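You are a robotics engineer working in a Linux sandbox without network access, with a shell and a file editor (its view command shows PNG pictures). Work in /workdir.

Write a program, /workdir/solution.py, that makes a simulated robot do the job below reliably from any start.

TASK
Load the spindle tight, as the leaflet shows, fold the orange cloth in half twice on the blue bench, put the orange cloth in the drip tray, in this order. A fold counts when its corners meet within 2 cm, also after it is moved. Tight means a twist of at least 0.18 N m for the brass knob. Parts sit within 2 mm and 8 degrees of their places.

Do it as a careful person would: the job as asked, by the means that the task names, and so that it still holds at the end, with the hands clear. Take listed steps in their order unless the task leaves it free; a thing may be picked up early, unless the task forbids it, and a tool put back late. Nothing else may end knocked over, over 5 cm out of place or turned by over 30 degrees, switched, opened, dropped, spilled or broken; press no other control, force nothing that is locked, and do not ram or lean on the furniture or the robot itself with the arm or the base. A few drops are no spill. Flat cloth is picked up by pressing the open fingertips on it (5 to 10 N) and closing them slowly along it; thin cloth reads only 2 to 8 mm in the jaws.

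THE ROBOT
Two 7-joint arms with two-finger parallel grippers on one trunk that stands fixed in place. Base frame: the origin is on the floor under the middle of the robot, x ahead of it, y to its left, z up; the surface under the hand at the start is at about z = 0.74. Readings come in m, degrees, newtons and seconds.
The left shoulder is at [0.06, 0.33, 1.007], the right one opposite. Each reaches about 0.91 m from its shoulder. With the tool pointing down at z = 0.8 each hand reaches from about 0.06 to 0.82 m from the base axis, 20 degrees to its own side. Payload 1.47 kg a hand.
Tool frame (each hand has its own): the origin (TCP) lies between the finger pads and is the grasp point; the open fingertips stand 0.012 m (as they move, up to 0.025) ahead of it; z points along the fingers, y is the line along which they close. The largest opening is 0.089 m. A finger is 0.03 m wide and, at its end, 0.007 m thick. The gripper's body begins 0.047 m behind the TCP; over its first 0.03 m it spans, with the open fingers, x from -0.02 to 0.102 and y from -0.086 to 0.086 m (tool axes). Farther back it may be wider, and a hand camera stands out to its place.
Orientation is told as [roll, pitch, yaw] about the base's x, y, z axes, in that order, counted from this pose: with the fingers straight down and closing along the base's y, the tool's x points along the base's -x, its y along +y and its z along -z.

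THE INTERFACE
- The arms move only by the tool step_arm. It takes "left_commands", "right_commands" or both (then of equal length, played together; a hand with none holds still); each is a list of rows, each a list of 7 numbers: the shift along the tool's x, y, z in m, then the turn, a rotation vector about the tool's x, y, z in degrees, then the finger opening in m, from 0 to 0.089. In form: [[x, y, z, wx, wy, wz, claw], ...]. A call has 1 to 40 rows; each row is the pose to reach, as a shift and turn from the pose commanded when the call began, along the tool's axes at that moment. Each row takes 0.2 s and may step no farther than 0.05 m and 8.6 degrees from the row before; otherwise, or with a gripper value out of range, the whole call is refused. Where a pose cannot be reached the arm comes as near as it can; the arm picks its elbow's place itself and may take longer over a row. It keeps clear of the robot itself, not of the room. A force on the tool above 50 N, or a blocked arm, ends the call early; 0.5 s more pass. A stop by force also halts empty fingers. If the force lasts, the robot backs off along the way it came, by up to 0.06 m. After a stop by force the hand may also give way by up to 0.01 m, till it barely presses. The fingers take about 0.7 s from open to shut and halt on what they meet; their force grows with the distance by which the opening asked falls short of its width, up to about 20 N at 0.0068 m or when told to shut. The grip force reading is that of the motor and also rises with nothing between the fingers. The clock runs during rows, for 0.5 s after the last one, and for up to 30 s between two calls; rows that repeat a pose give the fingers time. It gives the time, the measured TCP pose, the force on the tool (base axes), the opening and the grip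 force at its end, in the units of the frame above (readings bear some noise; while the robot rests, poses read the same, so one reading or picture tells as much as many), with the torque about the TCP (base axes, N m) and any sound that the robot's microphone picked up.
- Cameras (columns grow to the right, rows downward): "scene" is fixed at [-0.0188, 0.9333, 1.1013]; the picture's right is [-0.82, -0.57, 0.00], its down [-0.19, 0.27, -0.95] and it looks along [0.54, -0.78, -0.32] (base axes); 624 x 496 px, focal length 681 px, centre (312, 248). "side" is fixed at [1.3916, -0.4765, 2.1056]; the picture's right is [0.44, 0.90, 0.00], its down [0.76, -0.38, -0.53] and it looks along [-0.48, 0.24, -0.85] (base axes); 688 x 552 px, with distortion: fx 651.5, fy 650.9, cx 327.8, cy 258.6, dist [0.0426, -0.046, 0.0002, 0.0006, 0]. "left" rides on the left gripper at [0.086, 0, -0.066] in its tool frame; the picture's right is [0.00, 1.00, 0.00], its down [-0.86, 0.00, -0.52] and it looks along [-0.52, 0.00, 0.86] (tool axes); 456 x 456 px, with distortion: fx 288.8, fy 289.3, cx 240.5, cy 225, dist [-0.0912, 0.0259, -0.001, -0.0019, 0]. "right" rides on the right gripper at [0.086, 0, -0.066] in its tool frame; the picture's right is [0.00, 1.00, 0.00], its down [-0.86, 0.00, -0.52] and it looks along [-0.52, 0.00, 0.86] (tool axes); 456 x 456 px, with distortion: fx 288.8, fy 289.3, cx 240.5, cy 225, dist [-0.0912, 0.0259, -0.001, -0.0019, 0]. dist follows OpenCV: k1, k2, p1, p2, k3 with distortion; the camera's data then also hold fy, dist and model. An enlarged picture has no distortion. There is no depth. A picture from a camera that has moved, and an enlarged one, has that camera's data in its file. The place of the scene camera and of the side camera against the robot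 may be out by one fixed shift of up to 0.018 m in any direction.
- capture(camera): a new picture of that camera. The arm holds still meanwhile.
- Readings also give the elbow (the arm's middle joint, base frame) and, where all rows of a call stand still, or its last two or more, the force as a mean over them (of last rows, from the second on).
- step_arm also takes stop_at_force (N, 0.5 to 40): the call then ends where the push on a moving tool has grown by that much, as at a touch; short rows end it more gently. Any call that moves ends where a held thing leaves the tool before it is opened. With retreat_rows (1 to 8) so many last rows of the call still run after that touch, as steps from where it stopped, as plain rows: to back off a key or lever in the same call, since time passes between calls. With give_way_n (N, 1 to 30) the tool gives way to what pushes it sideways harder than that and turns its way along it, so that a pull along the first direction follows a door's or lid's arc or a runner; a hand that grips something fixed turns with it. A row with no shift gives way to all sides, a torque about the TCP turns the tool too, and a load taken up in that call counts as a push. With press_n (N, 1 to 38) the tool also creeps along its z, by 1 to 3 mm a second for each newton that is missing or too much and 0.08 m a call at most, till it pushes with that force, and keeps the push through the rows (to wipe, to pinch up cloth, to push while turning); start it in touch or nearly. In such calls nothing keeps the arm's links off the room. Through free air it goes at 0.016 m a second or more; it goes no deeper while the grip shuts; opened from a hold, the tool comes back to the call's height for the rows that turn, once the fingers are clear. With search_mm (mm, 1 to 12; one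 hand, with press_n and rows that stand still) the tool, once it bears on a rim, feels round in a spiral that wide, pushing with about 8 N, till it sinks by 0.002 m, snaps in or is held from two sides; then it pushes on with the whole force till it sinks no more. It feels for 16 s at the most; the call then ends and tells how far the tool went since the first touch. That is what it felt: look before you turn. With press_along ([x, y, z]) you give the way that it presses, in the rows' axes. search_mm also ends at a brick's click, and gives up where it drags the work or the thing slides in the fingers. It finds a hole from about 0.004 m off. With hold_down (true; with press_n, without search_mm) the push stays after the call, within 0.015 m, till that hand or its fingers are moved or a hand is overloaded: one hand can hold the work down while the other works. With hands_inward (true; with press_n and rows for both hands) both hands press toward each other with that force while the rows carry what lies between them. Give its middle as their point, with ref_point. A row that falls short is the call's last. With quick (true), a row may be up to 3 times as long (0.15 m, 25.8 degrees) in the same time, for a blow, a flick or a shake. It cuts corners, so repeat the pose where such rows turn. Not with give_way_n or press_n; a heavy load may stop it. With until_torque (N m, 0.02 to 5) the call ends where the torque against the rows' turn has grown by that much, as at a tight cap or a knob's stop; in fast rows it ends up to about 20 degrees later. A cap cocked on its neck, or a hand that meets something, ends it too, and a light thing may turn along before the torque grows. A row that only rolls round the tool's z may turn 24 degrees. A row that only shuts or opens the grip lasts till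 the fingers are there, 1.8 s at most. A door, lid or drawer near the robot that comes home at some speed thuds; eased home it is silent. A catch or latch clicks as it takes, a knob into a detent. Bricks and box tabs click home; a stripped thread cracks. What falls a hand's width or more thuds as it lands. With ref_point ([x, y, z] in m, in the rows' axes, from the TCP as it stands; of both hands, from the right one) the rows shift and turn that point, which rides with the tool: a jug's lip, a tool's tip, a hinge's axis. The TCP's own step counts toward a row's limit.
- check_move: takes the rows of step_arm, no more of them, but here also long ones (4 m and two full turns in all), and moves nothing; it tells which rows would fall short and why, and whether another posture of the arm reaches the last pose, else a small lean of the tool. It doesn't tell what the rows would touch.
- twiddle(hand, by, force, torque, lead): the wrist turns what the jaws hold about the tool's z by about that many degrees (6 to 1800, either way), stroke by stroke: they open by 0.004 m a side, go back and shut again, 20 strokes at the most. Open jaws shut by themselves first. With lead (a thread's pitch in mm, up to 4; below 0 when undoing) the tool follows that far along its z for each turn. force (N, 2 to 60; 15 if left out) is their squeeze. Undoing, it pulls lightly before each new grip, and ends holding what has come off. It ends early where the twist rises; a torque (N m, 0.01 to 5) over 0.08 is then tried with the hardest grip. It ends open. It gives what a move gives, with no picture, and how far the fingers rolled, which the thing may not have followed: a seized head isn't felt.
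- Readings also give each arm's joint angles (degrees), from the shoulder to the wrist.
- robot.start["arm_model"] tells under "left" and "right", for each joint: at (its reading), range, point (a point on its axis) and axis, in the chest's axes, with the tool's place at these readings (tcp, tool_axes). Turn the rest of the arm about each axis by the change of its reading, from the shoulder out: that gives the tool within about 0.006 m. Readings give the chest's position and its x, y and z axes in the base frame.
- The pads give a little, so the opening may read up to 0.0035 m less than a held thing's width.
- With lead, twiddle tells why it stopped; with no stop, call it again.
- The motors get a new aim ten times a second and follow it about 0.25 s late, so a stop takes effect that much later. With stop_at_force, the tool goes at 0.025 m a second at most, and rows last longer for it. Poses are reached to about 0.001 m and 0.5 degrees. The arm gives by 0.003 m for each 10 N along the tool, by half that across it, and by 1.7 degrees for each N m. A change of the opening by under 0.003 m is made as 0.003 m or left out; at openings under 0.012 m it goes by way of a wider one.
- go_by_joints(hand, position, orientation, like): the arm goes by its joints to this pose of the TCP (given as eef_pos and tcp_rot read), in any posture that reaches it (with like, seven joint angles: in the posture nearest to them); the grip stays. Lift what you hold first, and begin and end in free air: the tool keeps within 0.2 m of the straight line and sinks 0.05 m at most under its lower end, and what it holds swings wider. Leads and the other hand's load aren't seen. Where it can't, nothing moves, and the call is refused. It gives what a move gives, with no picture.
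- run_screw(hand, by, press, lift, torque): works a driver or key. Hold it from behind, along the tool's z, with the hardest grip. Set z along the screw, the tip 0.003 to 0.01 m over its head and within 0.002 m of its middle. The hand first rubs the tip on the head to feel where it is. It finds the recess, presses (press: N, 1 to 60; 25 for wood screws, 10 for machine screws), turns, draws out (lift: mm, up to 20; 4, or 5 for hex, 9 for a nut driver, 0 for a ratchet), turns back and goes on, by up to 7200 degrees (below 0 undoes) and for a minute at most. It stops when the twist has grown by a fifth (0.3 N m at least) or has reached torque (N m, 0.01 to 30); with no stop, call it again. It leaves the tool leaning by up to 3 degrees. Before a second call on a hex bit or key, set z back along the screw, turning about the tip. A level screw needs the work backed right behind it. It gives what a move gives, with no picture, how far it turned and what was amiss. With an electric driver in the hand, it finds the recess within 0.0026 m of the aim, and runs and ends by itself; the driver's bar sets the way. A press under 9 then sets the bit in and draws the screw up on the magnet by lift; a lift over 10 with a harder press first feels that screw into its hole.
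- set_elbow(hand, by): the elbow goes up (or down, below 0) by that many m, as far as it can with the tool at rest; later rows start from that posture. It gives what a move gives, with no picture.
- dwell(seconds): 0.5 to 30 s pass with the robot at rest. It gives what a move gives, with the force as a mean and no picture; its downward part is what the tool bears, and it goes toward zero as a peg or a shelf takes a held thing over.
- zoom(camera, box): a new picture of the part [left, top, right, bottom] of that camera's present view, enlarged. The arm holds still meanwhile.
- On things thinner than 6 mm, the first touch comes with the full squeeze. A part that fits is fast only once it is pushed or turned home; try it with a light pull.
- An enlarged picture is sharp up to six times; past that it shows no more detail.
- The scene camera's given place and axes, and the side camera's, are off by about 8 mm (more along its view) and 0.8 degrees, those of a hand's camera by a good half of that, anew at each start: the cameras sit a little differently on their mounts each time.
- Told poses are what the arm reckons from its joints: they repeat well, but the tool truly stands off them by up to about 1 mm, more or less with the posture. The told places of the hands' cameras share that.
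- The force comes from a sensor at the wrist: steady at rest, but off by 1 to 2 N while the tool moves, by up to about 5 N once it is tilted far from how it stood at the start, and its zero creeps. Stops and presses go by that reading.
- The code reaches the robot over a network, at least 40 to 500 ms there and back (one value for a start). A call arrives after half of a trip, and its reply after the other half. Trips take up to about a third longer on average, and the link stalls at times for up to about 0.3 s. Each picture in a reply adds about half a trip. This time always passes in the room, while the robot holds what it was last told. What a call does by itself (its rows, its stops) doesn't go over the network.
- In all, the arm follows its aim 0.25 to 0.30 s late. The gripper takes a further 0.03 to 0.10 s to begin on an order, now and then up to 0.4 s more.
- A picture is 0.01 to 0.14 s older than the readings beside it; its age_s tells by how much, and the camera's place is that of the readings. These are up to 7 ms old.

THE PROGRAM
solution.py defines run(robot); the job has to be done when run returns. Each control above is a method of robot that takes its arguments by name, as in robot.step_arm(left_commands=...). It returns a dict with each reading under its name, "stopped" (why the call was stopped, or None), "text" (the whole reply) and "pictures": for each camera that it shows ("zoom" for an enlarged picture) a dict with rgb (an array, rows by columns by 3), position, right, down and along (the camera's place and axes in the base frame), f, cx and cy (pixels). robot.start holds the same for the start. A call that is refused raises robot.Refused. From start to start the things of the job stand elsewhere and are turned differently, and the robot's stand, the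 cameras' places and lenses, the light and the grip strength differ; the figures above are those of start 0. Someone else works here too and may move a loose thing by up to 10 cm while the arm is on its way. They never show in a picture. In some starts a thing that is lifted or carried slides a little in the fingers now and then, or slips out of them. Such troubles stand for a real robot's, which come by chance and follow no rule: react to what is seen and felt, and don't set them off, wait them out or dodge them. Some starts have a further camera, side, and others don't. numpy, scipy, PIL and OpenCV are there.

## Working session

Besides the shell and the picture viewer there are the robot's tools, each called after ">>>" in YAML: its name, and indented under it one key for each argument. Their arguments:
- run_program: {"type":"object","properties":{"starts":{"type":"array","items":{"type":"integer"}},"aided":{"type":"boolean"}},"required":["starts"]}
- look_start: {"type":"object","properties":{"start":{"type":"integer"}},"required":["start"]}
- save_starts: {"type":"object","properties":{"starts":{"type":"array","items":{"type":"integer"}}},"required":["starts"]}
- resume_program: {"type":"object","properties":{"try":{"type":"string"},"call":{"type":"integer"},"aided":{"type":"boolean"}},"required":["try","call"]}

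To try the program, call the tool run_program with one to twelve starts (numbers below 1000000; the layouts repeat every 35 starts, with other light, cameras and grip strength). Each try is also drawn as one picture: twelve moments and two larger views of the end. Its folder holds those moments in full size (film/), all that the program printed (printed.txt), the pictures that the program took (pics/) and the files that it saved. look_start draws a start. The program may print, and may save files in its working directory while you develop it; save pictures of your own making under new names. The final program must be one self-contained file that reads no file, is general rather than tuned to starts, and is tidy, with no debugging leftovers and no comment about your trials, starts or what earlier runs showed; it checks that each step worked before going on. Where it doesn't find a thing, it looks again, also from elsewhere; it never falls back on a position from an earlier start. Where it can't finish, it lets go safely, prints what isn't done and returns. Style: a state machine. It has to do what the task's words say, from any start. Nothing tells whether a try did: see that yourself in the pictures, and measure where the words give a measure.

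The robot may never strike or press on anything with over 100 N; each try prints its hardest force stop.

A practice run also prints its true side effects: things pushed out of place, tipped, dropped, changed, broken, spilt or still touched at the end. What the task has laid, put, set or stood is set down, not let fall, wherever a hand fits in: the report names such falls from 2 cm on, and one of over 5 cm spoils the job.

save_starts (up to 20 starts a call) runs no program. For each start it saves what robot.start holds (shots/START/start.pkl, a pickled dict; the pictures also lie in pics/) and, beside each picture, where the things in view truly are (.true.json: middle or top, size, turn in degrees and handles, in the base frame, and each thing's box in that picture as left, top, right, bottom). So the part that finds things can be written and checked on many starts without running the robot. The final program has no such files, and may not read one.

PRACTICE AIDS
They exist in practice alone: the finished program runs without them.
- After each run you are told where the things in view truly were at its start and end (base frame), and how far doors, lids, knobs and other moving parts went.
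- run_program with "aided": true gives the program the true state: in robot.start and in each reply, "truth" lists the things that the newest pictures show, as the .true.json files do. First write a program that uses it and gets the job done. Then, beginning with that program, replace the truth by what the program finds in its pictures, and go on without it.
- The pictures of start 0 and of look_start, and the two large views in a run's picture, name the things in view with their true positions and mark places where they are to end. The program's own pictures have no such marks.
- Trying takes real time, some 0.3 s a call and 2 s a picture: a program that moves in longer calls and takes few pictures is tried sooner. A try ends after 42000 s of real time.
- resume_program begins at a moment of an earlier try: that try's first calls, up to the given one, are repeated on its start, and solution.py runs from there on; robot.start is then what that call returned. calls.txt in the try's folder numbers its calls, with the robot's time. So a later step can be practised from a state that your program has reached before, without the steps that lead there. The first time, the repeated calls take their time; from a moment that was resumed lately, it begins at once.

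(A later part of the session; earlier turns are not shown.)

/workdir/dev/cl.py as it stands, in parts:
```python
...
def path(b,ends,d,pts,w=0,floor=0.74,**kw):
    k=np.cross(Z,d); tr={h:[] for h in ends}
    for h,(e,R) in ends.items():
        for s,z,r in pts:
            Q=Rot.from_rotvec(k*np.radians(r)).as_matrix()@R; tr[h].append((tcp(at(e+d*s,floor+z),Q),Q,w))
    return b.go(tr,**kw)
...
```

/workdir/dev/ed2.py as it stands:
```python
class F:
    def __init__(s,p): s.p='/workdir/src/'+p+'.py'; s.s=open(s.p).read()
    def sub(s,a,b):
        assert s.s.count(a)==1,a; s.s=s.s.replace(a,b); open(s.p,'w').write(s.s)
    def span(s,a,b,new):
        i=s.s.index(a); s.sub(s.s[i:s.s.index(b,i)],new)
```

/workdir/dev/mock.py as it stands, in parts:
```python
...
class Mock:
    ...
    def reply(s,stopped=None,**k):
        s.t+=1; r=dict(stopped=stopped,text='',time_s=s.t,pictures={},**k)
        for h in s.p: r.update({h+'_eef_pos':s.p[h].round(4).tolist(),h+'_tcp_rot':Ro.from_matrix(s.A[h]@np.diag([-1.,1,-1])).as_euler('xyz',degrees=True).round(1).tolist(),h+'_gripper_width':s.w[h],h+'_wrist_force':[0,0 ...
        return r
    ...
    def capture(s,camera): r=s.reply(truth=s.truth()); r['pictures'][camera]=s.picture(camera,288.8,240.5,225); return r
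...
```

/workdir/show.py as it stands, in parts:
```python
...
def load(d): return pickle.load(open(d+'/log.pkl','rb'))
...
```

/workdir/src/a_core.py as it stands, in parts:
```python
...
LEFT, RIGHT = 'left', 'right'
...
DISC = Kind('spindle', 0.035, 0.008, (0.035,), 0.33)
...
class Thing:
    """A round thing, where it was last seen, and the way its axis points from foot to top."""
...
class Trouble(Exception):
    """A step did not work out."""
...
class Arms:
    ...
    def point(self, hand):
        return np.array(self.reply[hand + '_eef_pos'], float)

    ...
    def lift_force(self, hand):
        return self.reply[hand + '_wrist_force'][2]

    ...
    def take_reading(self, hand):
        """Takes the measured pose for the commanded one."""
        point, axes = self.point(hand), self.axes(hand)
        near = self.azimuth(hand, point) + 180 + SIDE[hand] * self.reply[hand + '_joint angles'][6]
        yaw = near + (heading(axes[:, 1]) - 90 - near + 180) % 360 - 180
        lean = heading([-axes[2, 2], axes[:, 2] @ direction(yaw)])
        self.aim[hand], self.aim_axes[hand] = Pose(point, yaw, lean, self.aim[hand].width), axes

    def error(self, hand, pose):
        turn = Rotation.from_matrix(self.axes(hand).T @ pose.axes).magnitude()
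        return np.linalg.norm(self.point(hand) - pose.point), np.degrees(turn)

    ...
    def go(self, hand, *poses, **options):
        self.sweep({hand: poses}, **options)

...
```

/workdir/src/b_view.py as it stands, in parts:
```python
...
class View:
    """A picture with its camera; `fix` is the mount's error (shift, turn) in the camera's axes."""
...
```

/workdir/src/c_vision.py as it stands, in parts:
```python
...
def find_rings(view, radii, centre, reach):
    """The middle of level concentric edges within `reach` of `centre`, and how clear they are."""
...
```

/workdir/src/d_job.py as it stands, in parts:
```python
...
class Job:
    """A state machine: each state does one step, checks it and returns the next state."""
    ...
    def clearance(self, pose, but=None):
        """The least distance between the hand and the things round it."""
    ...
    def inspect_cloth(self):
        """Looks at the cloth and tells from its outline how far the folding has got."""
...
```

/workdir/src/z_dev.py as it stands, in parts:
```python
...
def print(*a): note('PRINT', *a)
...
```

```bash
cd /workdir && cp keep/final_v7.py solution.py; cat $(ls -dt runs/* | head -1)/printed.txt; cat dev/rolls.py
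```

```text
stopped in row 1 (right hand): the held thing left the tool; the commanded pose is now the measured one
time_s: 338.5
left_eef_pos: [0.5008, 0.2341, 0.8805]
left_tcp_rot: [0.1, 0.0, -178.5]
left_wrist_force: [-0.2, -0.1, 0.4]
left_wrist_torque: [0.02, -0.02, 0.0]
left_gripper_width: 0.0399
left_grip_force: 0.1
left_joint angles: [-13.7, 3.4, 26.1, 128.7, -1.8, 48.3, 15.0]
left_elbow: [0.128, 0.3229, 1.297]
right_eef_pos: [0.4834, 0.2122, 0.7704]
right_tcp_rot: [-0.1, 66.1, -128.2]
right_wrist_force: [-3.6, -0.5, 19.6]
right_still pressing with: 20
right_wrist_torque: [0.24, -0.1, -0.26]
right_gripper_width: 0.0541
right_grip_force: 0.9
right_joint angles: [47.1, 58.6, 6.6, 108.2, 1.2, -52.8, -6.4]
right_elbow: [0.2438, -0.123, 1.115]
left joints allow a turn about the tool's z of: [190.0, -160
import pickle,glob,re,numpy as np,os
R=[]
for d in sorted(glob.glob('/workdir/runs/*')):
    if not(os.path.exists(d+'/trace.txt') and os.path.exists(d+'/log.pkl')): continue
    dbg=open(d+'/dbg.txt').read()
    N=[int(x) for x in re.findall(r'^  ! (\d+) stopped in row \d+ \(left hand\): the held',dbg,re.M)]
    if not N: continue
    try: L=pickle.load(open(d+'/log.pkl','rb'))
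    except Exception: continue
    tr={int(l.split()[0]):l for l in open(d+'/trace.txt') if l.split()[3]=='l'}
    for n in N:
        if n not in tr: continue
        p=np.array(eval(re.search(r'\[[^\]]*\]',tr[n]).group()))
        prev=[k for k in tr if k<n and 'stop_at_force' in tr[k]]
        if not prev: continue
        g=np.array(eval(re.search(r'\[[^\]]*\]',tr[max(prev)]).group()))
        B=[e for e in L if e['n']<n and e['truth']]; A=[e for e in L if n<e['n']<n+30 and e['truth']]
        F=[e for e in B if e.get('tag')=='locate' and e['state']=='fetch']
        if not(F and A): continue
        kind=F[-1]['kind']
        old=[np.array(t['centre']) for e in B[-25:] for t in e['truth'] if kind in t['name']]
        new=[np.array(t['centre']) for e in A for t in e['truth'] if kind in t['name']]
        new=[c for c in new if min(np.linalg.norm(c-o) for o in old)>0.003]
        R.append((kind,round(100*(p[2]-g[2])),round(100*np.linalg.norm((p-g)[:2])),round(100*np.linalg.norm((new[0]-p)[:2])) if new else -1))
for k in sorted({r[0] for r in R}): print(k,' '.join(f'{r[1]}/{r[2]}:{r[3]}' for r in sorted(R) if r[0]==k))
```

```bash
cd /workdir && timeout 500 python3 dev/rolls.py; grep -c . runs/122_start528/calls.txt; sed -n 175,290p runs/122_start528/calls.txt | tr '\n' ';' | sed 's/ s step_arm//g'
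```

```text
knob -1/1:-1 2/1:-1 3/28:11 4/14:6 9/0:2 9/23:21 14/6:2 14/12:4 15/0:25 15/6:10 17/1:195 22/19:10
large stator 8/0:-1 10/0:1 11/0:1 11/0:10 13/0:1 13/4:0 15/0:1 16/0:9 16/12:8
medium stator 8/0:3 9/0:-1 9/0:1 10/0:2 10/0:2 12/0:1 13/0:1 14/0:1 14/0:5 14/11:3 16/0:1 16/9:6
small stator 2/27:6 7/0:23 8/0:1 8/0:9 15/0:0 16/0:1 16/0:24 16/5:1 16/5:1 16/10:4 16/17:5
spacer -5/0:1 6/0:1 8/0:7 9/0:1 9/0:4 13/0:3 13/5:10 13/5:12 13/7:7 13/12:58 13/20:11 13/25:4 13/32:16 14/0:0 14/10:6 15/8:1 16/0:27 16/41:4 30/15:21
470
175 272.1 s zoom;176 274.6;177 275.8;178 276.0 s zoom;179 277.4;180 278.6;181 280.2;182 281.4;183 283.7;184 286.8;185 287.9;186 289.1;187 289.4 s zoom;188 290.7;189 293.0;190 294.2;191 295.6;192 295.8 s zoom;193 298.2;194 298.4 s zoom;195 300.2;196 301.4;197 301.6 s zoom;198 303.0;199 304.2;200 305.8;201 307.0;202 308.5;203 310.2;204 311.8;205 312.8;206 313.8;207 315.1 s set_elbow;208 317.1;209 322.1;210 322.3 s capture;211 323.5 s zoom;212 325.7;213 326.0 s capture;214 326.6 s zoom;215 331.0;216 331.3 s zoom;217 333.0;218 334.2;219 334.5 s zoom;220 335.8;221 337.0;222 338.8;223 340.1;224 344.2;225 345.4;226 347.3;227 348.4;228 349.4;229 351.8;230 352.8;231 353.8;232 356.1 s set_elbow;233 358.1;234 363.1;235 363.3 s capture;236 364.5 s zoom;237 366.7;238 366.9 s capture;239 367.6 s zoom;240 372.3;241 372.5 s zoom;242 374.3;243 375.5;244 375.7 s zoom;245 377.1;246 378.2;247 380.1;248 381.3;249 385.3;250 386.6;251 388.7;252 389.9;253 391.4;254 393.8;255 394.8;256 395.8;257 397.1 s set_elbow;258 399.1;259 404.3;260 404.6 s capture;261 405.7 s zoom;262 407.9;263 408.2 s capture;264 408.8 s zoom;265 412.0;266 412.3 s zoom;267 414.0;268 415.2;269 415.4 s zoom;270 416.8;271 417.9;272 419.6;273 420.9;274 422.8;275 423.8;276 425.2;277 426.1;278 427.1;279 428.5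 s set_elbow;280 430.5;281 433.5;282 433.7 s capture;283 434.8 s zoom;284 437.1;285 437.3 s capture;286 437.9 s zoom;287 441.7;288 442.0 s zoom;289 443.7;290 444.9;
```

```bash
cd /workdir && python3 - <<'E'
import sys; sys.path.insert(0,'dev')
from ed2 import F
f=F('a_core')
f.sub("""                raise Trouble(stopped)
            errors =""","""                raise Trouble(stopped)
            if stopped:
                for hand in paths:
                    self.take_reading(hand)
            errors =""")
E
cat > src/s_res12.py <<'E'
def START(job):
    arms = job.arms; job.calibrated = True; job.loaded = 7
    job.spindle = Thing(DISC, arms.point(LEFT))
    goal = arms.aim[LEFT]._replace(yaw=267.7)
    arms.go(LEFT, goal); builtins.print('reached', arms.error(LEFT, goal), arms.lift_force(RIGHT))
E
./bld a_core b_view c_vision d_job z_dev s_init s_res12
```

```text
(no output)
```

>>> resume_program:
  try: "122_start543"
  call: 206
  aided: true

```text
start 543: the program ran to its end; ended at 342 s after 3 calls; force stops 0; side effects: dip spindle is still touched; picture: runs/125_start543/film.png
truly, at the start (base frame, m): dipping spindle middle [0.496, 0.229, 0.795], turned 59.0 degrees; white spacer middle [0.349, 0.231, 0.747], turned -87.0 degrees; large stator middle [0.433, 0.122, 0.75], turned -112.0 degrees; white spacer middle [0.351, 0.068, 0.747], turned 97.0 degrees; medium stator middle [0.545, 0.413, 0.748], turned -78.0 degrees; white spacer middle [0.648, 0.271, 0.747], turned -43.0 degrees; small stator middle [0.544, 0.072, 0.747], turned -79.0 degrees; brass knob middle [0.365, 0.289, 0.751], turned -142.0 degrees; orange cloth middle [0.481, -0.127, 0.741], its own corners [[0.371, 0.049, 0.741], [0.302, -0.232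, 0.741], [0.591, -0.303, 0.741], [0.656, -0.026, 0.741]], 100% lying open; blue bench top [0.6, -0.1, 0.74], turned -90.0 degrees; drip tray top [0.492, -0.442, 0.744], turned -74.0 degrees; leaflet middle [0.81, 0.126, 0.873], turned -91.0 degrees; drip tray middle [0.492, -0.442, 0.75], turned -74.0 degrees
truly, at the end (base frame, m): dipping spindle middle [0.5, 0.233, 0.795], turned 59.0 degrees; white spacer middle [0.501, 0.234, 0.755], turned -88.0 degrees; large stator middle [0.501, 0.234, 0.772], turned -113.0 degrees; white spacer middle [0.501, 0.234, 0.82], turned 94.0 degrees; medium stator middle [0.501, 0.234, 0.804], turned -78.0 degrees; white spacer middle [0.5, 0.234, 0.789], turned -43.0 degrees; small stator middle [0.501, 0.234, 0.834], turned -78.0 degrees; brass knob middle [0.5, 0.233, 0.859], turned 128.0 degrees; orange cloth middle [0.481, -0.127, 0.741], its own corners [[0.371, 0.049, 0.741], [0.302, -0.232, 0.741], [0.591, -0.303, 0.741], [0.656, -0.026, 0.741]], 100% lying open; blue bench top [0.6, -0.1, 0.74], turned -90.0 degrees; drip tray top [0.492, -0.442, 0.744], turned -74.0 degrees; leaflet middle [0.81, 0.126, 0.873], turned -91.0 degrees
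reached (np.float64(0.00022360679774995434), np.float64(0.37430548402300573)) 19.8
```

```bash
cd /workdir && d=$(ls -dt runs/* | head -1); cat $d/printed.txt $d/dbg.txt; cut -c1-170 $d/trace.txt; ./fin; cp solution.py keep/final_v8.py; diff keep/final_v7.py solution.py
```

```text
reached (np.float64(0.00022360679774995434), np.float64(0.37430548402300573)) 19.8
seats [] spot errs [0.0, 0.0] time 341.6 pics 0
1 341.6 step_arm l 12  [0.5013, 0.2344, 0.8814] [0.2, -0.1, -92.0] [0.0, -0.1, 0.5] 0.0399 0.0 [-10, 3, 22, 129, -2, 48, 101] 
de9c15509ad8d0ca0bfcf803f09f1a15  solution.py
1542 solution.py
300a301,303
>             if stopped:
>                 for hand in paths:
>                     self.take_reading(hand)
```

>>> run_program:
  starts: [564,567,570,573,576,579,582,585,588,591,594,597]
  aided: false

```text
start 564: the program ran to its end; ended at 614 s after 297 calls; force stops 0; side effects: none; picture: runs/126_start564/film.png
truly, at the start (base frame, m): dipping spindle middle [0.346, 0.17, 0.795], turned 110.0 degrees; white spacer middle [0.237, 0.098, 0.747], turned -141.0 degrees; large stator middle [0.476, 0.114, 0.75], turned -16.0 degrees; white spacer middle [0.404, 0.028, 0.747], turned -97.0 degrees; medium stator middle [0.463, 0.275, 0.748], turned -55.0 degrees; white spacer middle [0.546, 0.055, 0.747], turned -29.0 degrees; small stator middle [0.283, 0.263, 0.747], turned -148.0 degrees; brass knob middle [0.47, 0.214, 0.751], turned 57.0 degrees; orange cloth middle [0.379, -0.179, 0.741], its own corners [[0.224, -0.042, 0.741], [0.237, -0.33, 0.741], [0.535, -0.316, 0.741], [0.518, -0.033, 0.741]], 100% lying open; blue bench top [0.55, -0.15, 0.74], turned -90.0 degrees; drip tray top [0.43, -0.535, 0.744],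 turned -71.0 degrees; leaflet middle [0.738, 0.141, 0.873], turned -87.0 degrees; drip tray middle [0.43, -0.535, 0.75], turned -71.0 degrees
truly, at the end (base frame, m): dipping spindle middle [0.35, 0.169, 0.795], turned 111.0 degrees; white spacer middle [0.35, 0.17, 0.755], turned -139.0 degrees; large stator middle [0.35, 0.17, 0.772], turned -15.0 degrees; white spacer middle [0.35, 0.17, 0.789], turned -95.0 degrees; medium stator middle [0.35, 0.17, 0.804], turned -50.0 degrees; white spacer middle [0.35, 0.17, 0.82], turned -27.0 degrees; small stator middle [0.35, 0.169, 0.834], turned -145.0 degrees; brass knob middle [0.35, 0.169, 0.853], turned 10.0 degrees; orange cloth middle [0.432, -0.544, 0.748], its own corners [[0.474, -0.454, 0.748], [0.472, -0.455, 0.747], [0.476, -0.46, 0.745], [0.472, -0.458, 0.75]], 26% lying open; blue bench top [0.55, -0.15, 0.74], turned -90.0 degrees; drip tray top [0.43, -0.535, 0.744], turned -71.0 degrees; drip tray middle [0.43, -0.535, 0.75], turned -71.0 degrees
The spindle is loaded tight and the folded cloth lies in the drip tray.

start 567: the program ran to its end; ended at 595 s after 286 calls; force stops 0; side effects: none; picture: runs/126_start567/film.png
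truly, at the start (base frame, m): dipping spindle middle [0.499, 0.163, 0.795], turned -7.0 degrees; white spacer middle [0.421, 0.426, 0.747], turned -90.0 degrees; large stator middle [0.613, 0.157, 0.75], turned -47.0 degrees; white spacer middle [0.367, 0.436, 0.747], turned -107.0 degrees; medium stator middle [0.432, 0.353, 0.748], turned 52.0 degrees; white spacer middle [0.553, 0.239, 0.747], turned -25.0 degrees; small stator middle [0.504, 0.276, 0.747], turned -84.0 degrees; brass knob middle [0.339, 0.141, 0.751], turned -92.0 degrees; orange cloth middle [0.542, -0.066, 0.741], its own corners [[0.383, 0.067, 0.741], [0.404, -0.221, 0.741], [0.701, -0.199, 0.741], [0.677, 0.083, 0.741]], 100% lying open; blue bench top [0.65, -0.05, 0.74], turned -90.0 degrees; drip tray top [0.497, -0.378, 0.744], turned -91.0 degrees; drip tray middle [0.497, -0.378, 0.75], turned -91.0 degrees
truly, at the end (base frame, m): dipping spindle middle [0.501, 0.162, 0.795], turned 2.0 degrees; white spacer middle [0.501, 0.163, 0.789], turned -85.0 degrees; large stator middle [0.501, 0.163, 0.772], turned -39.0 degrees; white spacer middle [0.501, 0.163, 0.82], turned -101.0 degrees; medium stator middle [0.501, 0.163, 0.804], turned 53.0 degrees; white spacer middle [0.502, 0.163, 0.755], turned -17.0 degrees; small stator middle [0.502, 0.163, 0.834], turned -83.0 degrees; brass knob middle [0.501, 0.162, 0.853], turned -47.0 degrees; orange cloth middle [0.494, -0.378, 0.747], its own corners [[0.568, -0.309, 0.748], [0.564, -0.309, 0.747], [0.567, -0.318, 0.745], [0.564, -0.313, 0.75]], 26% lying open; blue bench top [0.65, -0.05, 0.74], turned -90.0 degrees; drip tray top [0.497, -0.378, 0.744], turned -91.0 degrees; drip tray middle [0.497, -0.378, 0.75], turned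 -91.0 degrees
The spindle is loaded tight and the folded cloth lies in the drip tray.

start 570: the program ran to its end; ended at 735 s after 304 calls; force stops 0; side effects: none; picture: runs/126_start570/film.png
truly, at the start (base frame, m): dipping spindle middle [0.512, 0.092, 0.795], turned 5.0 degrees; white spacer middle [0.487, 0.429, 0.747], turned -30.0 degrees; large stator middle [0.527, 0.355, 0.75], turned 94.0 degrees; white spacer middle [0.418, 0.199, 0.747], turned 179.0 degrees; medium stator middle [0.665, 0.217, 0.748], turned -137.0 degrees; white spacer middle [0.578, 0.076, 0.747], turned 177.0 degrees; small stator middle [0.622, 0.289, 0.747], turned -6.0 degrees; brass knob middle [0.665, 0.111, 0.751], turned 67.0 degrees; orange cloth middle [0.6, -0.113, 0.741], its own corners [[0.434, 0.012, 0.741], [0.472, -0.276, 0.741], [0.766, -0.237, 0.741], [0.727, 0.043, 0.741]], 100% lying open; blue bench top [0.7, -0.1, 0.74], turned -90.0 degrees; drip tray top [0.54, -0.396, 0.744], turned -75.0 degrees
truly, at the end (base frame, m): dipping spindle middle [0.517, 0.091, 0.795], turned 4.0 degrees; white spacer middle [0.517, 0.091, 0.82], turned -34.0 degrees; large stator middle [0.517, 0.091, 0.772], turned 90.0 degrees; white spacer middle [0.517, 0.091, 0.789], turned 165.0 degrees; medium stator middle [0.517, 0.091, 0.804], turned -138.0 degrees; white spacer middle [0.517, 0.091, 0.755], turned 173.0 degrees; small stator middle [0.517, 0.091, 0.834], turned -10.0 degrees; brass knob middle [0.517, 0.091, 0.853], turned 78.0 degrees; orange cloth middle [0.538, -0.398, 0.747], its own corners [[0.587, -0.31, 0.748], [0.586, -0.311, 0.747], [0.592, -0.32, 0.745], [0.585, -0.316, 0.75]], 26% lying open; blue bench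 top [0.7, -0.1, 0.74], turned -90.0 degrees; drip tray top [0.54, -0.396, 0.744], turned -75.0 degrees; drip tray middle [0.54, -0.396, 0.75], turned -75.0 degrees
The spindle is loaded tight and the folded cloth lies in the drip tray.

start 573: the program ran to its end; ended at 574 s after 283 calls; force stops 0; side effects: none; picture: runs/126_start573/film.png
truly, at the start (base frame, m): dipping spindle middle [0.447, 0.276, 0.795], turned 151.0 degrees; white spacer middle [0.467, 0.374, 0.747], turned -138.0 degrees; large stator middle [0.618, 0.401, 0.75], turned -42.0 degrees; white spacer middle [0.349, 0.121, 0.747], turned -111.0 degrees; medium stator middle [0.41, 0.485, 0.748], turned 115.0 degrees; white spacer middle [0.63, 0.31, 0.747], turned 86.0 degrees; small stator middle [0.372, 0.392, 0.747], turned 37.0 degrees; brass knob middle [0.614, 0.508, 0.751], turned -74.0 degrees; orange cloth middle [0.549, 0.045, 0.741], its own corners [[0.439, 0.221, 0.741], [0.37, -0.06, 0.741], [0.66, -0.13, 0.741], [0.724, 0.146, 0.741]], 100% lying open; blue bench top [0.65, 0.05, 0.74], turned -90.0 degrees; drip tray top [0.55, -0.312, 0.744], turned -82.0 degrees; drip tray middle [0.55, -0.312, 0.75], turned -82.0 degrees; leaflet middle [0.855, 0.347, 0.873], turned -97.0 degrees
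truly, at the end (base frame, m): dipping spindle middle [0.426, 0.295, 0.795], turned 135.0 degrees; white spacer middle [0.426, 0.296, 0.755], turned -154.0 degrees; large stator middle [0.426, 0.295, 0.772], turned -57.0 degrees; white spacer middle [0.426, 0.295, 0.789], turned -134.0 degrees; medium stator middle [0.426, 0.295, 0.804], turned 104.0 degrees; white spacer middle [0.426, 0.295, 0.82], turned 71.0 degrees; small stator middle [0.426, 0.295, 0.834], turned 20.0 degrees; brass knob middle [0.426, 0.295, 0.853], turned -74.0 degrees; orange cloth middle [0.551, -0.321, 0.747], its own corners [[0.608, -0.239, 0.748], [0.607, -0.24, 0.747], [0.61, -0.247, 0.745], [0.606, -0.243, 0.75]], 26% lying open; blue bench top [0.65, 0.05, 0.74], turned -90.0 degrees; drip tray top [0.55, -0.312, 0.744], turned -82.0 degrees; drip tray middle [0.55, -0.312, 0.75], turned -82.0 degrees
The spindle is loaded tight and the folded cloth lies in the drip tray.

start 576: the program ran to its end; ended at 670 s after 286 calls; force stops 0; side effects: none; picture: runs/126_start576/film.png
truly, at the start (base frame, m): dipping spindle middle [0.673, 0.193, 0.795], turned -51.0 degrees; white spacer middle [0.645, 0.286, 0.747], turned 118.0 degrees; large stator middle [0.409, 0.466, 0.75], turned 166.0 degrees; white spacer middle [0.547, 0.31, 0.747], turned -93.0 degrees; medium stator middle [0.438, 0.255, 0.748], turned 54.0 degrees; white spacer middle [0.331, 0.331, 0.747], turned 52.0 degrees; small stator middle [0.426, 0.127, 0.747], turned -173.0 degrees; brass knob middle [0.537, 0.23, 0.751], turned -108.0 degrees; orange cloth middle [0.511, -0.033, 0.741], its own corners [[0.386, 0.129, 0.751], [0.345, -0.157, 0.741], [0.64, -0.196, 0.741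], [0.673, 0.087, 0.741]], 99% lying open; blue bench top [0.65, -0.05, 0.74], turned -90.0 degrees; drip tray top [0.564, -0.416, 0.744], turned -102.0 degrees; drip tray middle [0.564, -0.416, 0.75], turned -102.0 degrees
truly, at the end (base frame, m): dipping spindle middle [0.677, 0.198, 0.795], turned -54.0 degrees; white spacer middle [0.677, 0.197, 0.755], turned 135.0 degrees; large stator middle [0.677, 0.197, 0.772], turned 163.0 degrees; white spacer middle [0.677, 0.197, 0.789], turned -99.0 degrees; medium stator middle [0.677, 0.198, 0.804], turned 50.0 degrees; white spacer middle [0.677, 0.197, 0.82], turned 50.0 degrees; small stator middle [0.677, 0.198, 0.834], turned -175.0 degrees; brass knob middle [0.677, 0.198, 0.853], turned -178.0 degrees; orange cloth middle [0.557, -0.425, 0.748], its own corners [[0.639, -0.367, 0.748], [0.634, -0.366, 0.746], [0.636, -0.375, 0.745], [0.636, -0.369, 0.75]], 26% lying open; blue bench top [0.65, -0.05, 0.74], turned -90.0 degrees; drip tray top [0.564, -0.416, 0.744], turned -102.0 degrees; drip tray middle [0.564, -0.416, 0.75], turned -102.0 degrees
The spindle is loaded tight and the folded cloth lies in the drip tray.

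start 579: the program ran to its end; ended at 622 s after 286 calls; force stops 0; side effects: none; picture: runs/126_start579/film.png
truly, at the start (base frame, m): dipping spindle middle [0.552, 0.344, 0.795], turned -31.0 degrees; white spacer middle [0.428, 0.45, 0.747], turned -173.0 degrees; large stator middle [0.554, 0.221, 0.75], turned 4.0 degrees; white spacer middle [0.427, 0.33, 0.747], turned 79.0 degrees; medium stator middle [0.512, 0.14, 0.748], turned 178.0 degrees; white spacer middle [0.399, 0.29, 0.747], turned 179.0 degrees; small stator middle [0.394, 0.194, 0.747], turned -18.0 degrees; brass knob middle [0.39, 0.139, 0.751], turned 68.0 degrees; orange cloth middle [0.556, -0.073, 0.741], its own corners [[0.41, 0.074, 0.741], [0.405, -0.215, 0.741], [0.703, -0.22, 0.741], [0.704, 0.064, 0.741]], 100% lying open; blue bench top [0.65, -0.05, 0.74], turned -90.0 degrees; drip tray top [0.507, -0.403, 0.744], turned -87.0 degrees; leaflet middle [0.844, 0.235, 0.873], turned -99.0 degrees; drip tray middle [0.507, -0.403, 0.75], turned -87.0 degrees
truly, at the end (base frame, m): dipping spindle middle [0.555, 0.349, 0.795], turned -20.0 degrees; white spacer middle [0.555, 0.35, 0.789], turned -164.0 degrees; large stator middle [0.555, 0.35, 0.772], turned 17.0 degrees; white spacer middle [0.555, 0.35, 0.755], turned 88.0 degrees; medium stator middle [0.555, 0.35, 0.804], turned -176.0 degrees; white spacer middle [0.555, 0.349, 0.82], turned 177.0 degrees; small stator middle [0.555, 0.349, 0.834], turned -19.0 degrees; brass knob middle [0.555, 0.349, 0.853], turned 32.0 degrees; orange cloth middle [0.509, -0.396, 0.748], its own corners [[0.578, -0.322, 0.748], [0.574, -0.323, 0.746], [0.577, -0.331, 0.745], [0.575, -0.326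, 0.75]], 27% lying open; blue bench top [0.65, -0.05, 0.74], turned -90.0 degrees; drip tray top [0.507, -0.403, 0.744], turned -87.0 degrees; drip tray middle [0.507, -0.403, 0.75], turned -87.0 degrees
The spindle is loaded tight and the folded cloth lies in the drip tray.

start 582: the program ran to its end; ended at 675 s after 302 calls; force stops 0; side effects: none; picture: runs/126_start582/film.png
truly, at the start (base frame, m): dipping spindle middle [0.547, 0.163, 0.795], turned 127.0 degrees; white spacer middle [0.293, 0.134, 0.747], turned 157.0 degrees; large stator middle [0.435, 0.251, 0.75], turned 37.0 degrees; white spacer middle [0.311, 0.342, 0.747], turned -157.0 degrees; medium stator middle [0.41, 0.432, 0.748], turned -137.0 degrees; white spacer middle [0.296, 0.297, 0.747], turned 125.0 degrees; small stator middle [0.343, 0.286, 0.747], turned -171.0 degrees; brass knob middle [0.601, 0.269, 0.751], turned 178.0 degrees; orange cloth middle [0.42, -0.075, 0.741], its own corners [[0.244, 0.035, 0.741], [0.305, -0.247, 0.741], [0.596, -0.184, 0.741], [0.533, 0.092, 0.741]], 100% lying open; blue bench top [0.55, -0.05, 0.74], turned -90.0 degrees; drip tray top [0.478, -0.426, 0.744], turned -107.0 degrees; drip tray middle [0.478, -0.426, 0.75], turned -107.0 degrees; leaflet middle [0.756, 0.253, 0.873], turned -90.0 degrees
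truly, at the end (base frame, m): dipping spindle middle [0.552, 0.165, 0.795], turned 138.0 degrees; white spacer middle [0.552, 0.165, 0.755], turned 136.0 degrees; large stator middle [0.552, 0.165, 0.772], turned 45.0 degrees; white spacer middle [0.552, 0.165, 0.82], turned -153.0 degrees; medium stator middle [0.552, 0.165, 0.804], turned -134.0 degrees; white spacer middle [0.552, 0.165, 0.789], turned -155.0 degrees; small stator middle [0.552, 0.165, 0.834], turned -172.0 degrees; brass knob middle [0.552, 0.165, 0.853], turned 97.0 degrees; orange cloth middle [0.475, -0.43, 0.748], its own corners [[0.562, -0.378, 0.748], [0.558, -0.379, 0.747], [0.559, -0.385, 0.745], [0.558, -0.381, 0.75]], 26% lying open; blue bench top [0.55, -0.05, 0.74], turned -90.0 degrees; drip tray top [0.478, -0.426, 0.744], turned -107.0 degrees; drip tray middle [0.478, -0.426, 0.75], turned -107.0 degrees
fetch: the spacer is not where it was
The spindle is loaded tight and the folded cloth lies in the drip tray.

start 585: the program ran to its end; ended at 609 s after 304 calls; force stops 0; side effects: none; picture: runs/126_start585/film.png
truly, at the start (base frame, m): dipping spindle middle [0.316, 0.334, 0.795], turned 141.0 degrees; white spacer middle [0.283, 0.144, 0.747], turned -83.0 degrees; large stator middle [0.577, 0.213, 0.75], turned 83.0 degrees; white spacer middle [0.454, 0.249, 0.747], turned -151.0 degrees; medium stator middle [0.541, 0.134, 0.748], turned 94.0 degrees; white spacer middle [0.341, 0.084, 0.747], turned 148.0 degrees; small stator middle [0.521, 0.396, 0.747], turned 19.0 degrees; brass knob middle [0.258, 0.248, 0.751], turned -110.0 degrees; orange cloth middle [0.416, -0.115, 0.741], its own corners [[0.303, 0.059, 0.741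], [0.239, -0.222, 0.741], [0.529, -0.289, 0.741], [0.589, -0.012, 0.741]], 100% lying open; blue bench top [0.55, -0.1, 0.74], turned -90.0 degrees; drip tray top [0.498, -0.487, 0.744], turned -116.0 degrees; drip tray middle [0.498, -0.487, 0.75], turned -116.0 degrees
truly, at the end (base frame, m): dipping spindle middle [0.32, 0.335, 0.795], turned 147.0 degrees; white spacer middle [0.32, 0.335, 0.789], turned -80.0 degrees; large stator middle [0.32, 0.335, 0.772], turned 88.0 degrees; white spacer middle [0.32, 0.335, 0.755], turned -153.0 degrees; medium stator middle [0.32, 0.335, 0.804], turned 97.0 degrees; white spacer middle [0.32, 0.335, 0.82], turned 149.0 degrees; small stator middle [0.32, 0.335, 0.834], turned 17.0 degrees; brass knob middle [0.32, 0.335, 0.853], turned 162.0 degrees; orange cloth middle [0.501, -0.495, 0.747], its own corners [[0.594, -0.457, 0.748], [0.591, -0.456, 0.747], [0.589, -0.464, 0.745], [0.59, -0.46, 0.75]], 27% lying open; blue bench top [0.55, -0.1, 0.74], turned -90.0 degrees; drip tray top [0.498, -0.487, 0.744], turned -116.0 degrees; drip tray middle [0.498, -0.487, 0.75], turned -116.0 degrees
The spindle is loaded tight and the folded cloth lies in the drip tray.

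start 588: the program ran to its end; ended at 663 s after 336 calls; force stops 0; side effects: none; picture: runs/126_start588/film.png
truly, at the start (base frame, m): dipping spindle middle [0.468, 0.16, 0.795], turned -137.0 degrees; white spacer middle [0.455, 0.373, 0.747], turned -92.0 degrees; large stator middle [0.364, 0.342, 0.75], turned -133.0 degrees; white spacer middle [0.392, 0.241, 0.747], turned 40.0 degrees; medium stator middle [0.563, 0.316, 0.748], turned -68.0 degrees; white spacer middle [0.253, 0.128, 0.747], turned 50.0 degrees; small stator middle [0.566, 0.452, 0.747], turned -155.0 degrees; brass knob middle [0.27, 0.24, 0.751], turned -23.0 degrees; orange cloth middle [0.426, -0.094, 0.741], its own corners [[0.264, 0.036, 0.741], [0.291, -0.252, 0.741], [0.588, -0.224, 0.741], [0.558, 0.058, 0.741]], 100% lying open; blue bench top [0.55, -0.05, 0.74], turned -90.0 degrees; drip tray top [0.461, -0.418, 0.744], turned -124.0 degrees; leaflet middle [0.719, 0.276, 0.873], turned -87.0 degrees; drip tray middle [0.461, -0.418, 0.75], turned -124.0 degrees
truly, at the end (base frame, m): dipping spindle middle [0.471, 0.165, 0.795], turned -136.0 degrees; white spacer middle [0.471, 0.165, 0.789], turned -87.0 degrees; large stator middle [0.471, 0.165, 0.772], turned -134.0 degrees; white spacer middle [0.471, 0.165, 0.755], turned 144.0 degrees; medium stator middle [0.471, 0.165, 0.804], turned -63.0 degrees; white spacer middle [0.471, 0.164, 0.82], turned 42.0 degrees; small stator middle [0.471, 0.164, 0.834], turned -149.0 degrees; brass knob middle [0.471, 0.165, 0.853], turned -138.0 degrees; orange cloth middle [0.45, -0.418, 0.748], its own corners [[0.547, -0.391, 0.748], [0.543, -0.388, 0.747], [0.542, -0.398, 0.745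], [0.544, -0.394, 0.75]], 27% lying open; blue bench top [0.55, -0.05, 0.74], turned -90.0 degrees; drip tray top [0.461, -0.418, 0.744], turned -124.0 degrees; drip tray middle [0.461, -0.418, 0.75], turned -124.0 degrees
calibrate: the medium stator is not where it was
The spindle is loaded tight and the folded cloth lies in the drip tray.

start 591: the program ran to its end; ended at 740 s after 316 calls; force stops 0; side effects: none; picture: runs/126_start591/film.png
truly, at the start (base frame, m): dipping spindle middle [0.373, 0.436, 0.795], turned 19.0 degrees; white spacer middle [0.583, 0.432, 0.747], turned 55.0 degrees; large stator middle [0.527, 0.159, 0.75], turned -33.0 degrees; white spacer middle [0.526, 0.266, 0.747], turned 124.0 degrees; medium stator middle [0.519, 0.377, 0.748], turned -105.0 degrees; white spacer middle [0.676, 0.102, 0.747], turned -177.0 degrees; small stator middle [0.466, 0.265, 0.747], turned 48.0 degrees; brass knob middle [0.58, 0.311, 0.751], turned 109.0 degrees; orange cloth middle [0.56, -0.088, 0.741], its own corners [[0.388, 0.027, 0.741], [0.44, -0.257, 0.741], [0.733, -0.203, 0.741], [0.679, 0.075, 0.741]], 100% lying open; blue bench top [0.65, -0.05, 0.74], turned -90.0 degrees; drip tray top [0.509, -0.399, 0.744], turned -64.0 degrees; leaflet middle [0.84, 0.213, 0.873], turned -90.0 degrees
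truly, at the end (base frame, m): dipping spindle middle [0.376, 0.439, 0.795], turned 30.0 degrees; white spacer middle [0.376, 0.439, 0.755], turned 126.0 degrees; large stator middle [0.376, 0.439, 0.772], turned -26.0 degrees; white spacer middle [0.376, 0.439, 0.789], turned 129.0 degrees; medium stator middle [0.376, 0.439, 0.804], turned -107.0 degrees; white spacer middle [0.376, 0.439, 0.82], turned 174.0 degrees; small stator middle [0.376, 0.439, 0.834], turned 47.0 degrees; brass knob middle [0.376, 0.439, 0.853], turned 44.0 degrees; orange cloth middle [0.51, -0.406, 0.747], its own corners [[0.546, -0.311, 0.748], [0.543, -0.314, 0.746], [0.549, -0.32, 0.745], [0.544, -0.316, 0.75]], 27% lying open; blue bench top [0.65, -0.05, 0.74], turned -90.0 degrees; drip tray top [0.509, -0.399, 0.744], turned -64.0 degrees; drip tray middle [0.509, -0.399, 0.75], turned -64.0 degrees
calibrate: the medium stator is not where it was
The spindle is loaded tight and the folded cloth lies in the drip tray.

start 594: the program ran to its end; ended at 634 s after 281 calls; force stops 0; side effects: none; picture: runs/126_start594/film.png
truly, at the start (base frame, m): dipping spindle middle [0.431, 0.261, 0.795], turned -48.0 degrees; white spacer middle [0.606, 0.191, 0.747], turned -63.0 degrees; large stator middle [0.618, 0.249, 0.75], turned 170.0 degrees; white spacer middle [0.348, 0.228, 0.747], turned 137.0 degrees; medium stator middle [0.495, 0.386, 0.748], turned -151.0 degrees; white spacer middle [0.471, 0.136, 0.747], turned -30.0 degrees; small stator middle [0.398, 0.147, 0.747], turned 155.0 degrees; brass knob middle [0.608, 0.146, 0.751], turned -106.0 degrees; orange cloth middle [0.49, -0.078, 0.741], its own corners [[0.329, 0.052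, 0.741], [0.355, -0.235, 0.741], [0.652, -0.208, 0.741], [0.623, 0.074, 0.741]], 100% lying open; blue bench top [0.65, -0.05, 0.74], turned -90.0 degrees; drip tray top [0.59, -0.376, 0.744], turned -72.0 degrees
truly, at the end (base frame, m): dipping spindle middle [0.432, 0.262, 0.795], turned -41.0 degrees; white spacer middle [0.432, 0.262, 0.82], turned -61.0 degrees; large stator middle [0.432, 0.263, 0.772], turned 176.0 degrees; white spacer middle [0.432, 0.263, 0.755], turned 144.0 degrees; medium stator middle [0.432, 0.263, 0.804], turned -147.0 degrees; white spacer middle [0.432, 0.263, 0.789], turned -25.0 degrees; small stator middle [0.432, 0.262, 0.834], turned 154.0 degrees; brass knob middle [0.432, 0.262, 0.853], turned 1.0 degrees; orange cloth middle [0.591, -0.376, 0.748], its own corners [[0.634, -0.285, 0.748], [0.629, -0.286, 0.747], [0.636, -0.293, 0.745], [0.634, -0.289, 0.75]], 26% lying open; blue bench top [0.65, -0.05, 0.74], turned -90.0 degrees; drip tray top [0.59, -0.376, 0.744], turned -72.0 degrees; drip tray middle [0.59, -0.376, 0.75], turned -72.0 degrees
The spindle is loaded tight and the folded cloth lies in the drip tray.

start 597: the program ran to its end; ended at 582 s after 294 calls; force stops 0; side effects: none; picture: runs/126_start597/film.png
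truly, at the start (base frame, m): dipping spindle middle [0.548, 0.15, 0.795], turned 102.0 degrees; white spacer middle [0.549, 0.277, 0.747], turned -178.0 degrees; large stator middle [0.662, 0.201, 0.75], turned -27.0 degrees; white spacer middle [0.702, 0.383, 0.747], turned 164.0 degrees; medium stator middle [0.458, 0.221, 0.748], turned -178.0 degrees; white spacer middle [0.545, 0.374, 0.747], turned 70.0 degrees; small stator middle [0.347, 0.154, 0.747], turned 149.0 degrees; brass knob middle [0.451, 0.156, 0.751], turned 81.0 degrees; orange cloth middle [0.573, -0.084, 0.741], its own corners [[0.421, 0.057, 0.741], [0.428, -0.232, 0.741], [0.725, -0.225, 0.741], [0.716, 0.059, 0.741]], 100% lying open; blue bench top [0.65, -0.05, 0.74], turned -90.0 degrees; drip tray top [0.621, -0.349, 0.744], turned -91.0 degrees; drip tray middle [0.621, -0.349, 0.75], turned -91.0 degrees
truly, at the end (base frame, m): dipping spindle middle [0.551, 0.152, 0.795], turned 102.0 degrees; white spacer middle [0.551, 0.152, 0.755], turned -178.0 degrees; large stator middle [0.551, 0.152, 0.772], turned -29.0 degrees; white spacer middle [0.551, 0.152, 0.82], turned 164.0 degrees; medium stator middle [0.551, 0.152, 0.804], turned -179.0 degrees; white spacer middle [0.55, 0.152, 0.789], turned 69.0 degrees; small stator middle [0.551, 0.152, 0.834], turned 148.0 degrees; brass knob middle [0.551, 0.152, 0.853], turned 125.0 degrees; orange cloth middle [0.62, -0.349, 0.748], its own corners [[0.69, -0.278, 0.748], [0.687, -0.278, 0.747], [0.689, -0.285, 0.745], [0.687, -0.281, 0.75]], 26% lying open; blue bench top [0.65, -0.05, 0.74], turned -90.0 degrees; drip tray top [0.621, -0.349, 0.744], turned -91.0 degrees; drip tray middle [0.621, -0.349, 0.75], turned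 -91.0 degrees
The spindle is loaded tight and the folded cloth lies in the drip tray.
```

```bash
cd /workdir && md5sum solution.py keep/final_v8.py runs/126_start573/solution.py; ls runs/126_start573/pics | head -8; ls runs/126_start573/pics | wc -l; f=$(ls runs/126_start573/pics/*zoom*.json | head -1); cat $f | head -c 700; echo; ls runs/126_start573/film | head -30
```

```text
de9c15509ad8d0ca0bfcf803f09f1a15  solution.py
de9c15509ad8d0ca0bfcf803f09f1a15  keep/final_v8.py
de9c15509ad8d0ca0bfcf803f09f1a15  runs/126_start573/solution.py
000_left.json
000_left.png
000_right.json
000_right.png
000_scene.json
000_scene.png
000_side.json
000_side.png
144
{"position": [0.5601, 0.2492, 1.1701], "right": [-0.1631, -0.9866, 0.0015], "down": [-0.9866, 0.1631, 0.0059], "along": [-0.006, -0.0006, -1.0], "f": 1657.9, "cx": 891.4, "cy": 398.1, "age_s": 0.028}
00_0s.png
01_25s.png
02_49s.png
03_74s.png
04_98s.png
05_128s.png
06_157s.png
07_198s.png
08_245s.png
09_390s.png
10_481s.png
11_574s.png
```

View /workdir/runs/126_start573/film.png

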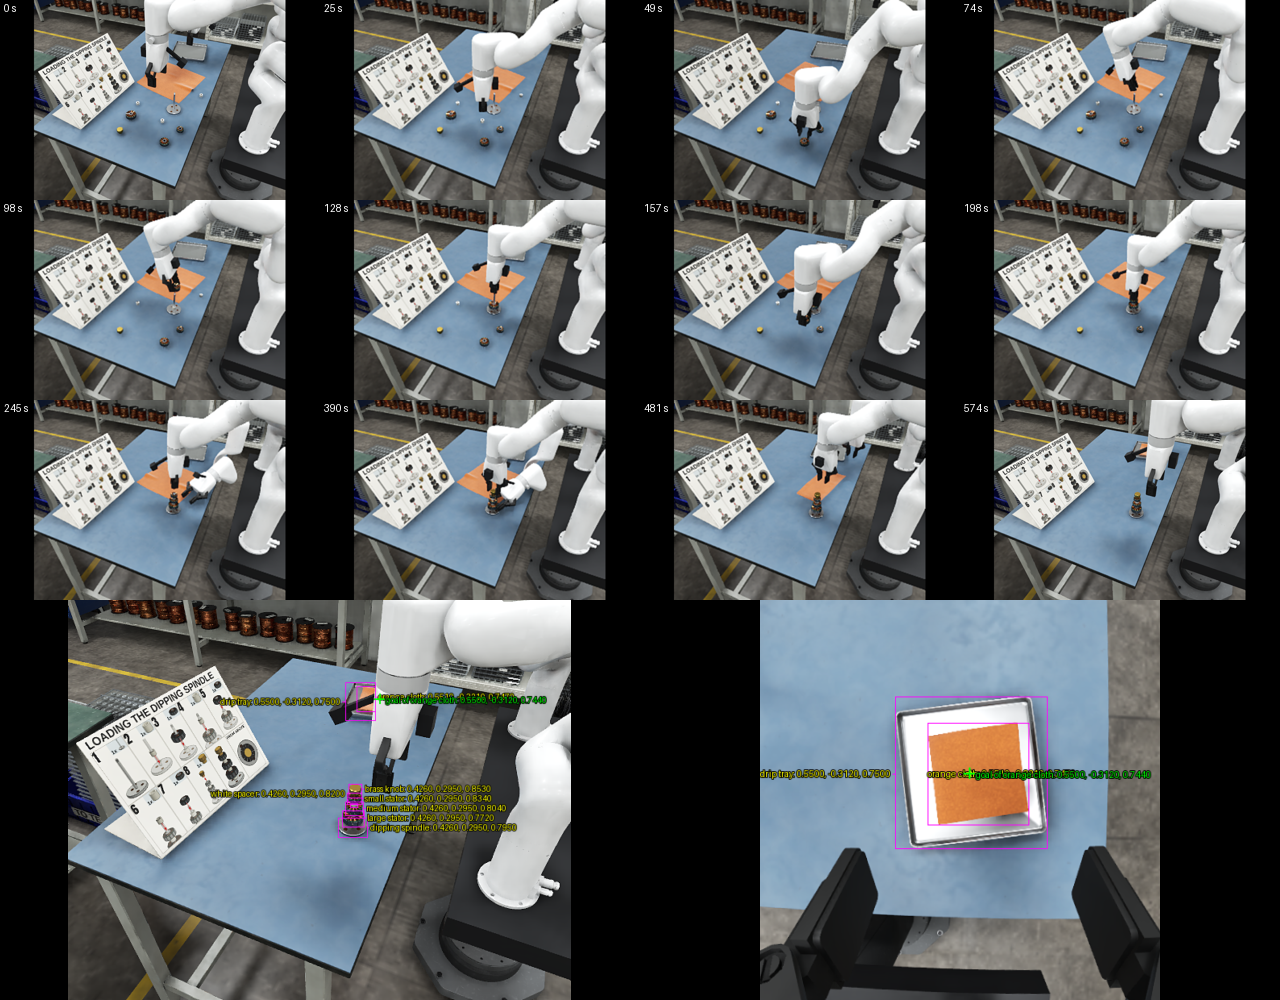

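```bash
cd /workdir && sed -n 178,232p runs/126_start573/calls.txt | tr '\n' ';' | sed 's/ s step_arm//g'; echo; python3 - <<'E'
import glob,json,numpy as np,cv2,importlib.util
sp=importlib.util.spec_from_file_location('s','keep/final_v8.py'); S=importlib.util.module_from_spec(sp); sp.loader.exec_module(S)
fs=sorted(glob.glob('runs/126_start573/pics/*zoom*.json'))
for f in fs[-9:]:
    p=json.load(open(f)); p['rgb']=cv2.imread(f[:-4]+'png')[...,::-1]; p['position']=np.array(p['position'])
    v=S.View(p,np.zeros(6))
    c,s=S.find_rings(v,(0.035,),np.array([0.44,0.285,0.748]),0.03)
    print(f.split('/')[-1],np.round(c[:2],4),round(float(s),2))
E
```

```text
178 239.2;179 239.3 s zoom;180 242.6 s go_by_joints;181 244.6;182 245.7;183 245.7 s zoom;184 249.2;185 250.6;186 253.0;187 254.9;188 255.9;189 256.0 s zoom;190 259.5;191 260.5;192 261.5;193 262.6;194 263.7;195 268.4;196 273.0;197 274.2;198 275.5;199 276.3;200 277.8;201 282.4;202 285.4;203 347.7 s twiddle;204 351.2;205 390.1 s twiddle;206 394.7;207 396.7;208 410.0 s twiddle;209 411.2;210 425.4 s twiddle;211 427.0;212 428.5;213 429.5;214 430.9;215 432.4;216 433.8;217 435.6;218 437.4;219 440.7 s go_by_joints;220 440.8 s zoom;221 445.7;222 445.8 s capture;223 447.7;224 447.8 s capture;225 451.7;226 455.7;227 457.3;228 458.4;229 458.4 s capture;230 460.3;231 461.3;232 461.4 s capture;
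180_zoom.json [0.4367 0.3144] 0.0
189_zoom.json [0.4532 0.2808] 0.64
196_zoom.json [0.4531 0.2811] 0.66
198_zoom.json [0.373 0.218] 0.0
201_zoom.json [0.373 0.218] 0.0
209_zoom.json [0.4508 0.2826] 0.62
214_zoom.json [0.4507 0.283 ] 0.64
220_zoom.json [0.4499 0.2871] 0.62
257_zoom.json [0.4482 0.2867] 0.71
```

```bash
cd /workdir && cat > src/s_res13.py <<'E'
_drape = Job.drape
def drape(self, grips, way, stations, width=0.0, **o):
    for st in stations:
        _drape(self, grips, way, [st], width, **o)
        T = [t for t in self.arms.robot.r.capture(camera='scene')['truth'] if t['name'] == 'dipping spindle']
        builtins.print(np.round(st, 3), np.round(self.arms.point(LEFT), 3), self.arms.reply['left_wrist_force'], 'clear', mm(self.clearance(self.arms.aim[LEFT])), [(np.round(t['centre'], 3), t['tilt']) for t in T])
Job.drape = drape
def START(job):
    job.calibrated = job.tight = True; job.loaded = 7
    t = [t for t in job.arms.robot.r.capture(camera='scene')['truth'] if t['name'] == 'dipping spindle'][0]
    job.spindle = Thing(DISC, np.array(t['centre'])); builtins.print(t['centre'])
    job.inspect_cloth()()
E
./bld a_core b_view c_vision d_job z_dev s_init s_res13
```

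```text
(no output)
```

>>> resume_program:
  try: "126_start573"
  call: 220
  aided: true

```text
start 573: the program ran to its end; ended at 462 s after 14 calls; force stops 0; side effects: dip cloth is still touched; picture: runs/127_start573/film.png
truly, at the start (base frame, m): dipping spindle middle [0.447, 0.276, 0.795], turned 151.0 degrees; white spacer middle [0.467, 0.374, 0.747], turned -138.0 degrees; large stator middle [0.618, 0.401, 0.75], turned -42.0 degrees; white spacer middle [0.349, 0.121, 0.747], turned -111.0 degrees; medium stator middle [0.41, 0.485, 0.748], turned 115.0 degrees; white spacer middle [0.63, 0.31, 0.747], turned 86.0 degrees; small stator middle [0.372, 0.392, 0.747], turned 37.0 degrees; brass knob middle [0.614, 0.508, 0.751], turned -74.0 degrees; orange cloth middle [0.549, 0.045, 0.741], its own corners [[0.439, 0.221, 0.741], [0.37, -0.06, 0.741], [0.66, -0.13, 0.741], [0.724, 0.146, 0.741]], 100% lying open; blue bench top [0.65, 0.05, 0.74], turned -90.0 degrees; drip tray top [0.55, -0.312, 0.744], turned -82.0 degrees; drip tray middle [0.55, -0.312, 0.75], turned -82.0 degrees; leaflet middle [0.855, 0.347, 0.873], turned -97.0 degrees
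truly, at the end (base frame, m): dipping spindle middle [0.451, 0.28, 0.795], turned 151.0 degrees; white spacer middle [0.451, 0.281, 0.755], turned -138.0 degrees; large stator middle [0.451, 0.28, 0.772], turned -41.0 degrees; white spacer middle [0.45, 0.28, 0.789], turned -118.0 degrees; medium stator middle [0.451, 0.28, 0.804], turned 120.0 degrees; white spacer middle [0.451, 0.28, 0.82], turned 87.0 degrees; small stator middle [0.451, 0.28, 0.834], turned 36.0 degrees; brass knob middle [0.451, 0.28, 0.853], turned -58.0 degrees; orange cloth middle [0.552, 0.051, 0.741], its own corners [[0.443, 0.229, 0.741], [0.374, -0.058, 0.741], [0.66, -0.127, 0.741], [0.727, 0.154, 0.741]], 100% lying open; blue bench top [0.65, 0.05, 0.74], turned -90.0 degrees; drip tray top [0.55, -0.312, 0.744], turned -82.0 degrees; leaflet middle [0.855, 0.347, 0.873], turned -97.0 degrees; drip tray middle [0.55, -0.312, 0.75], turned -82.0 degrees
[0.451, 0.28, 0.795]
```

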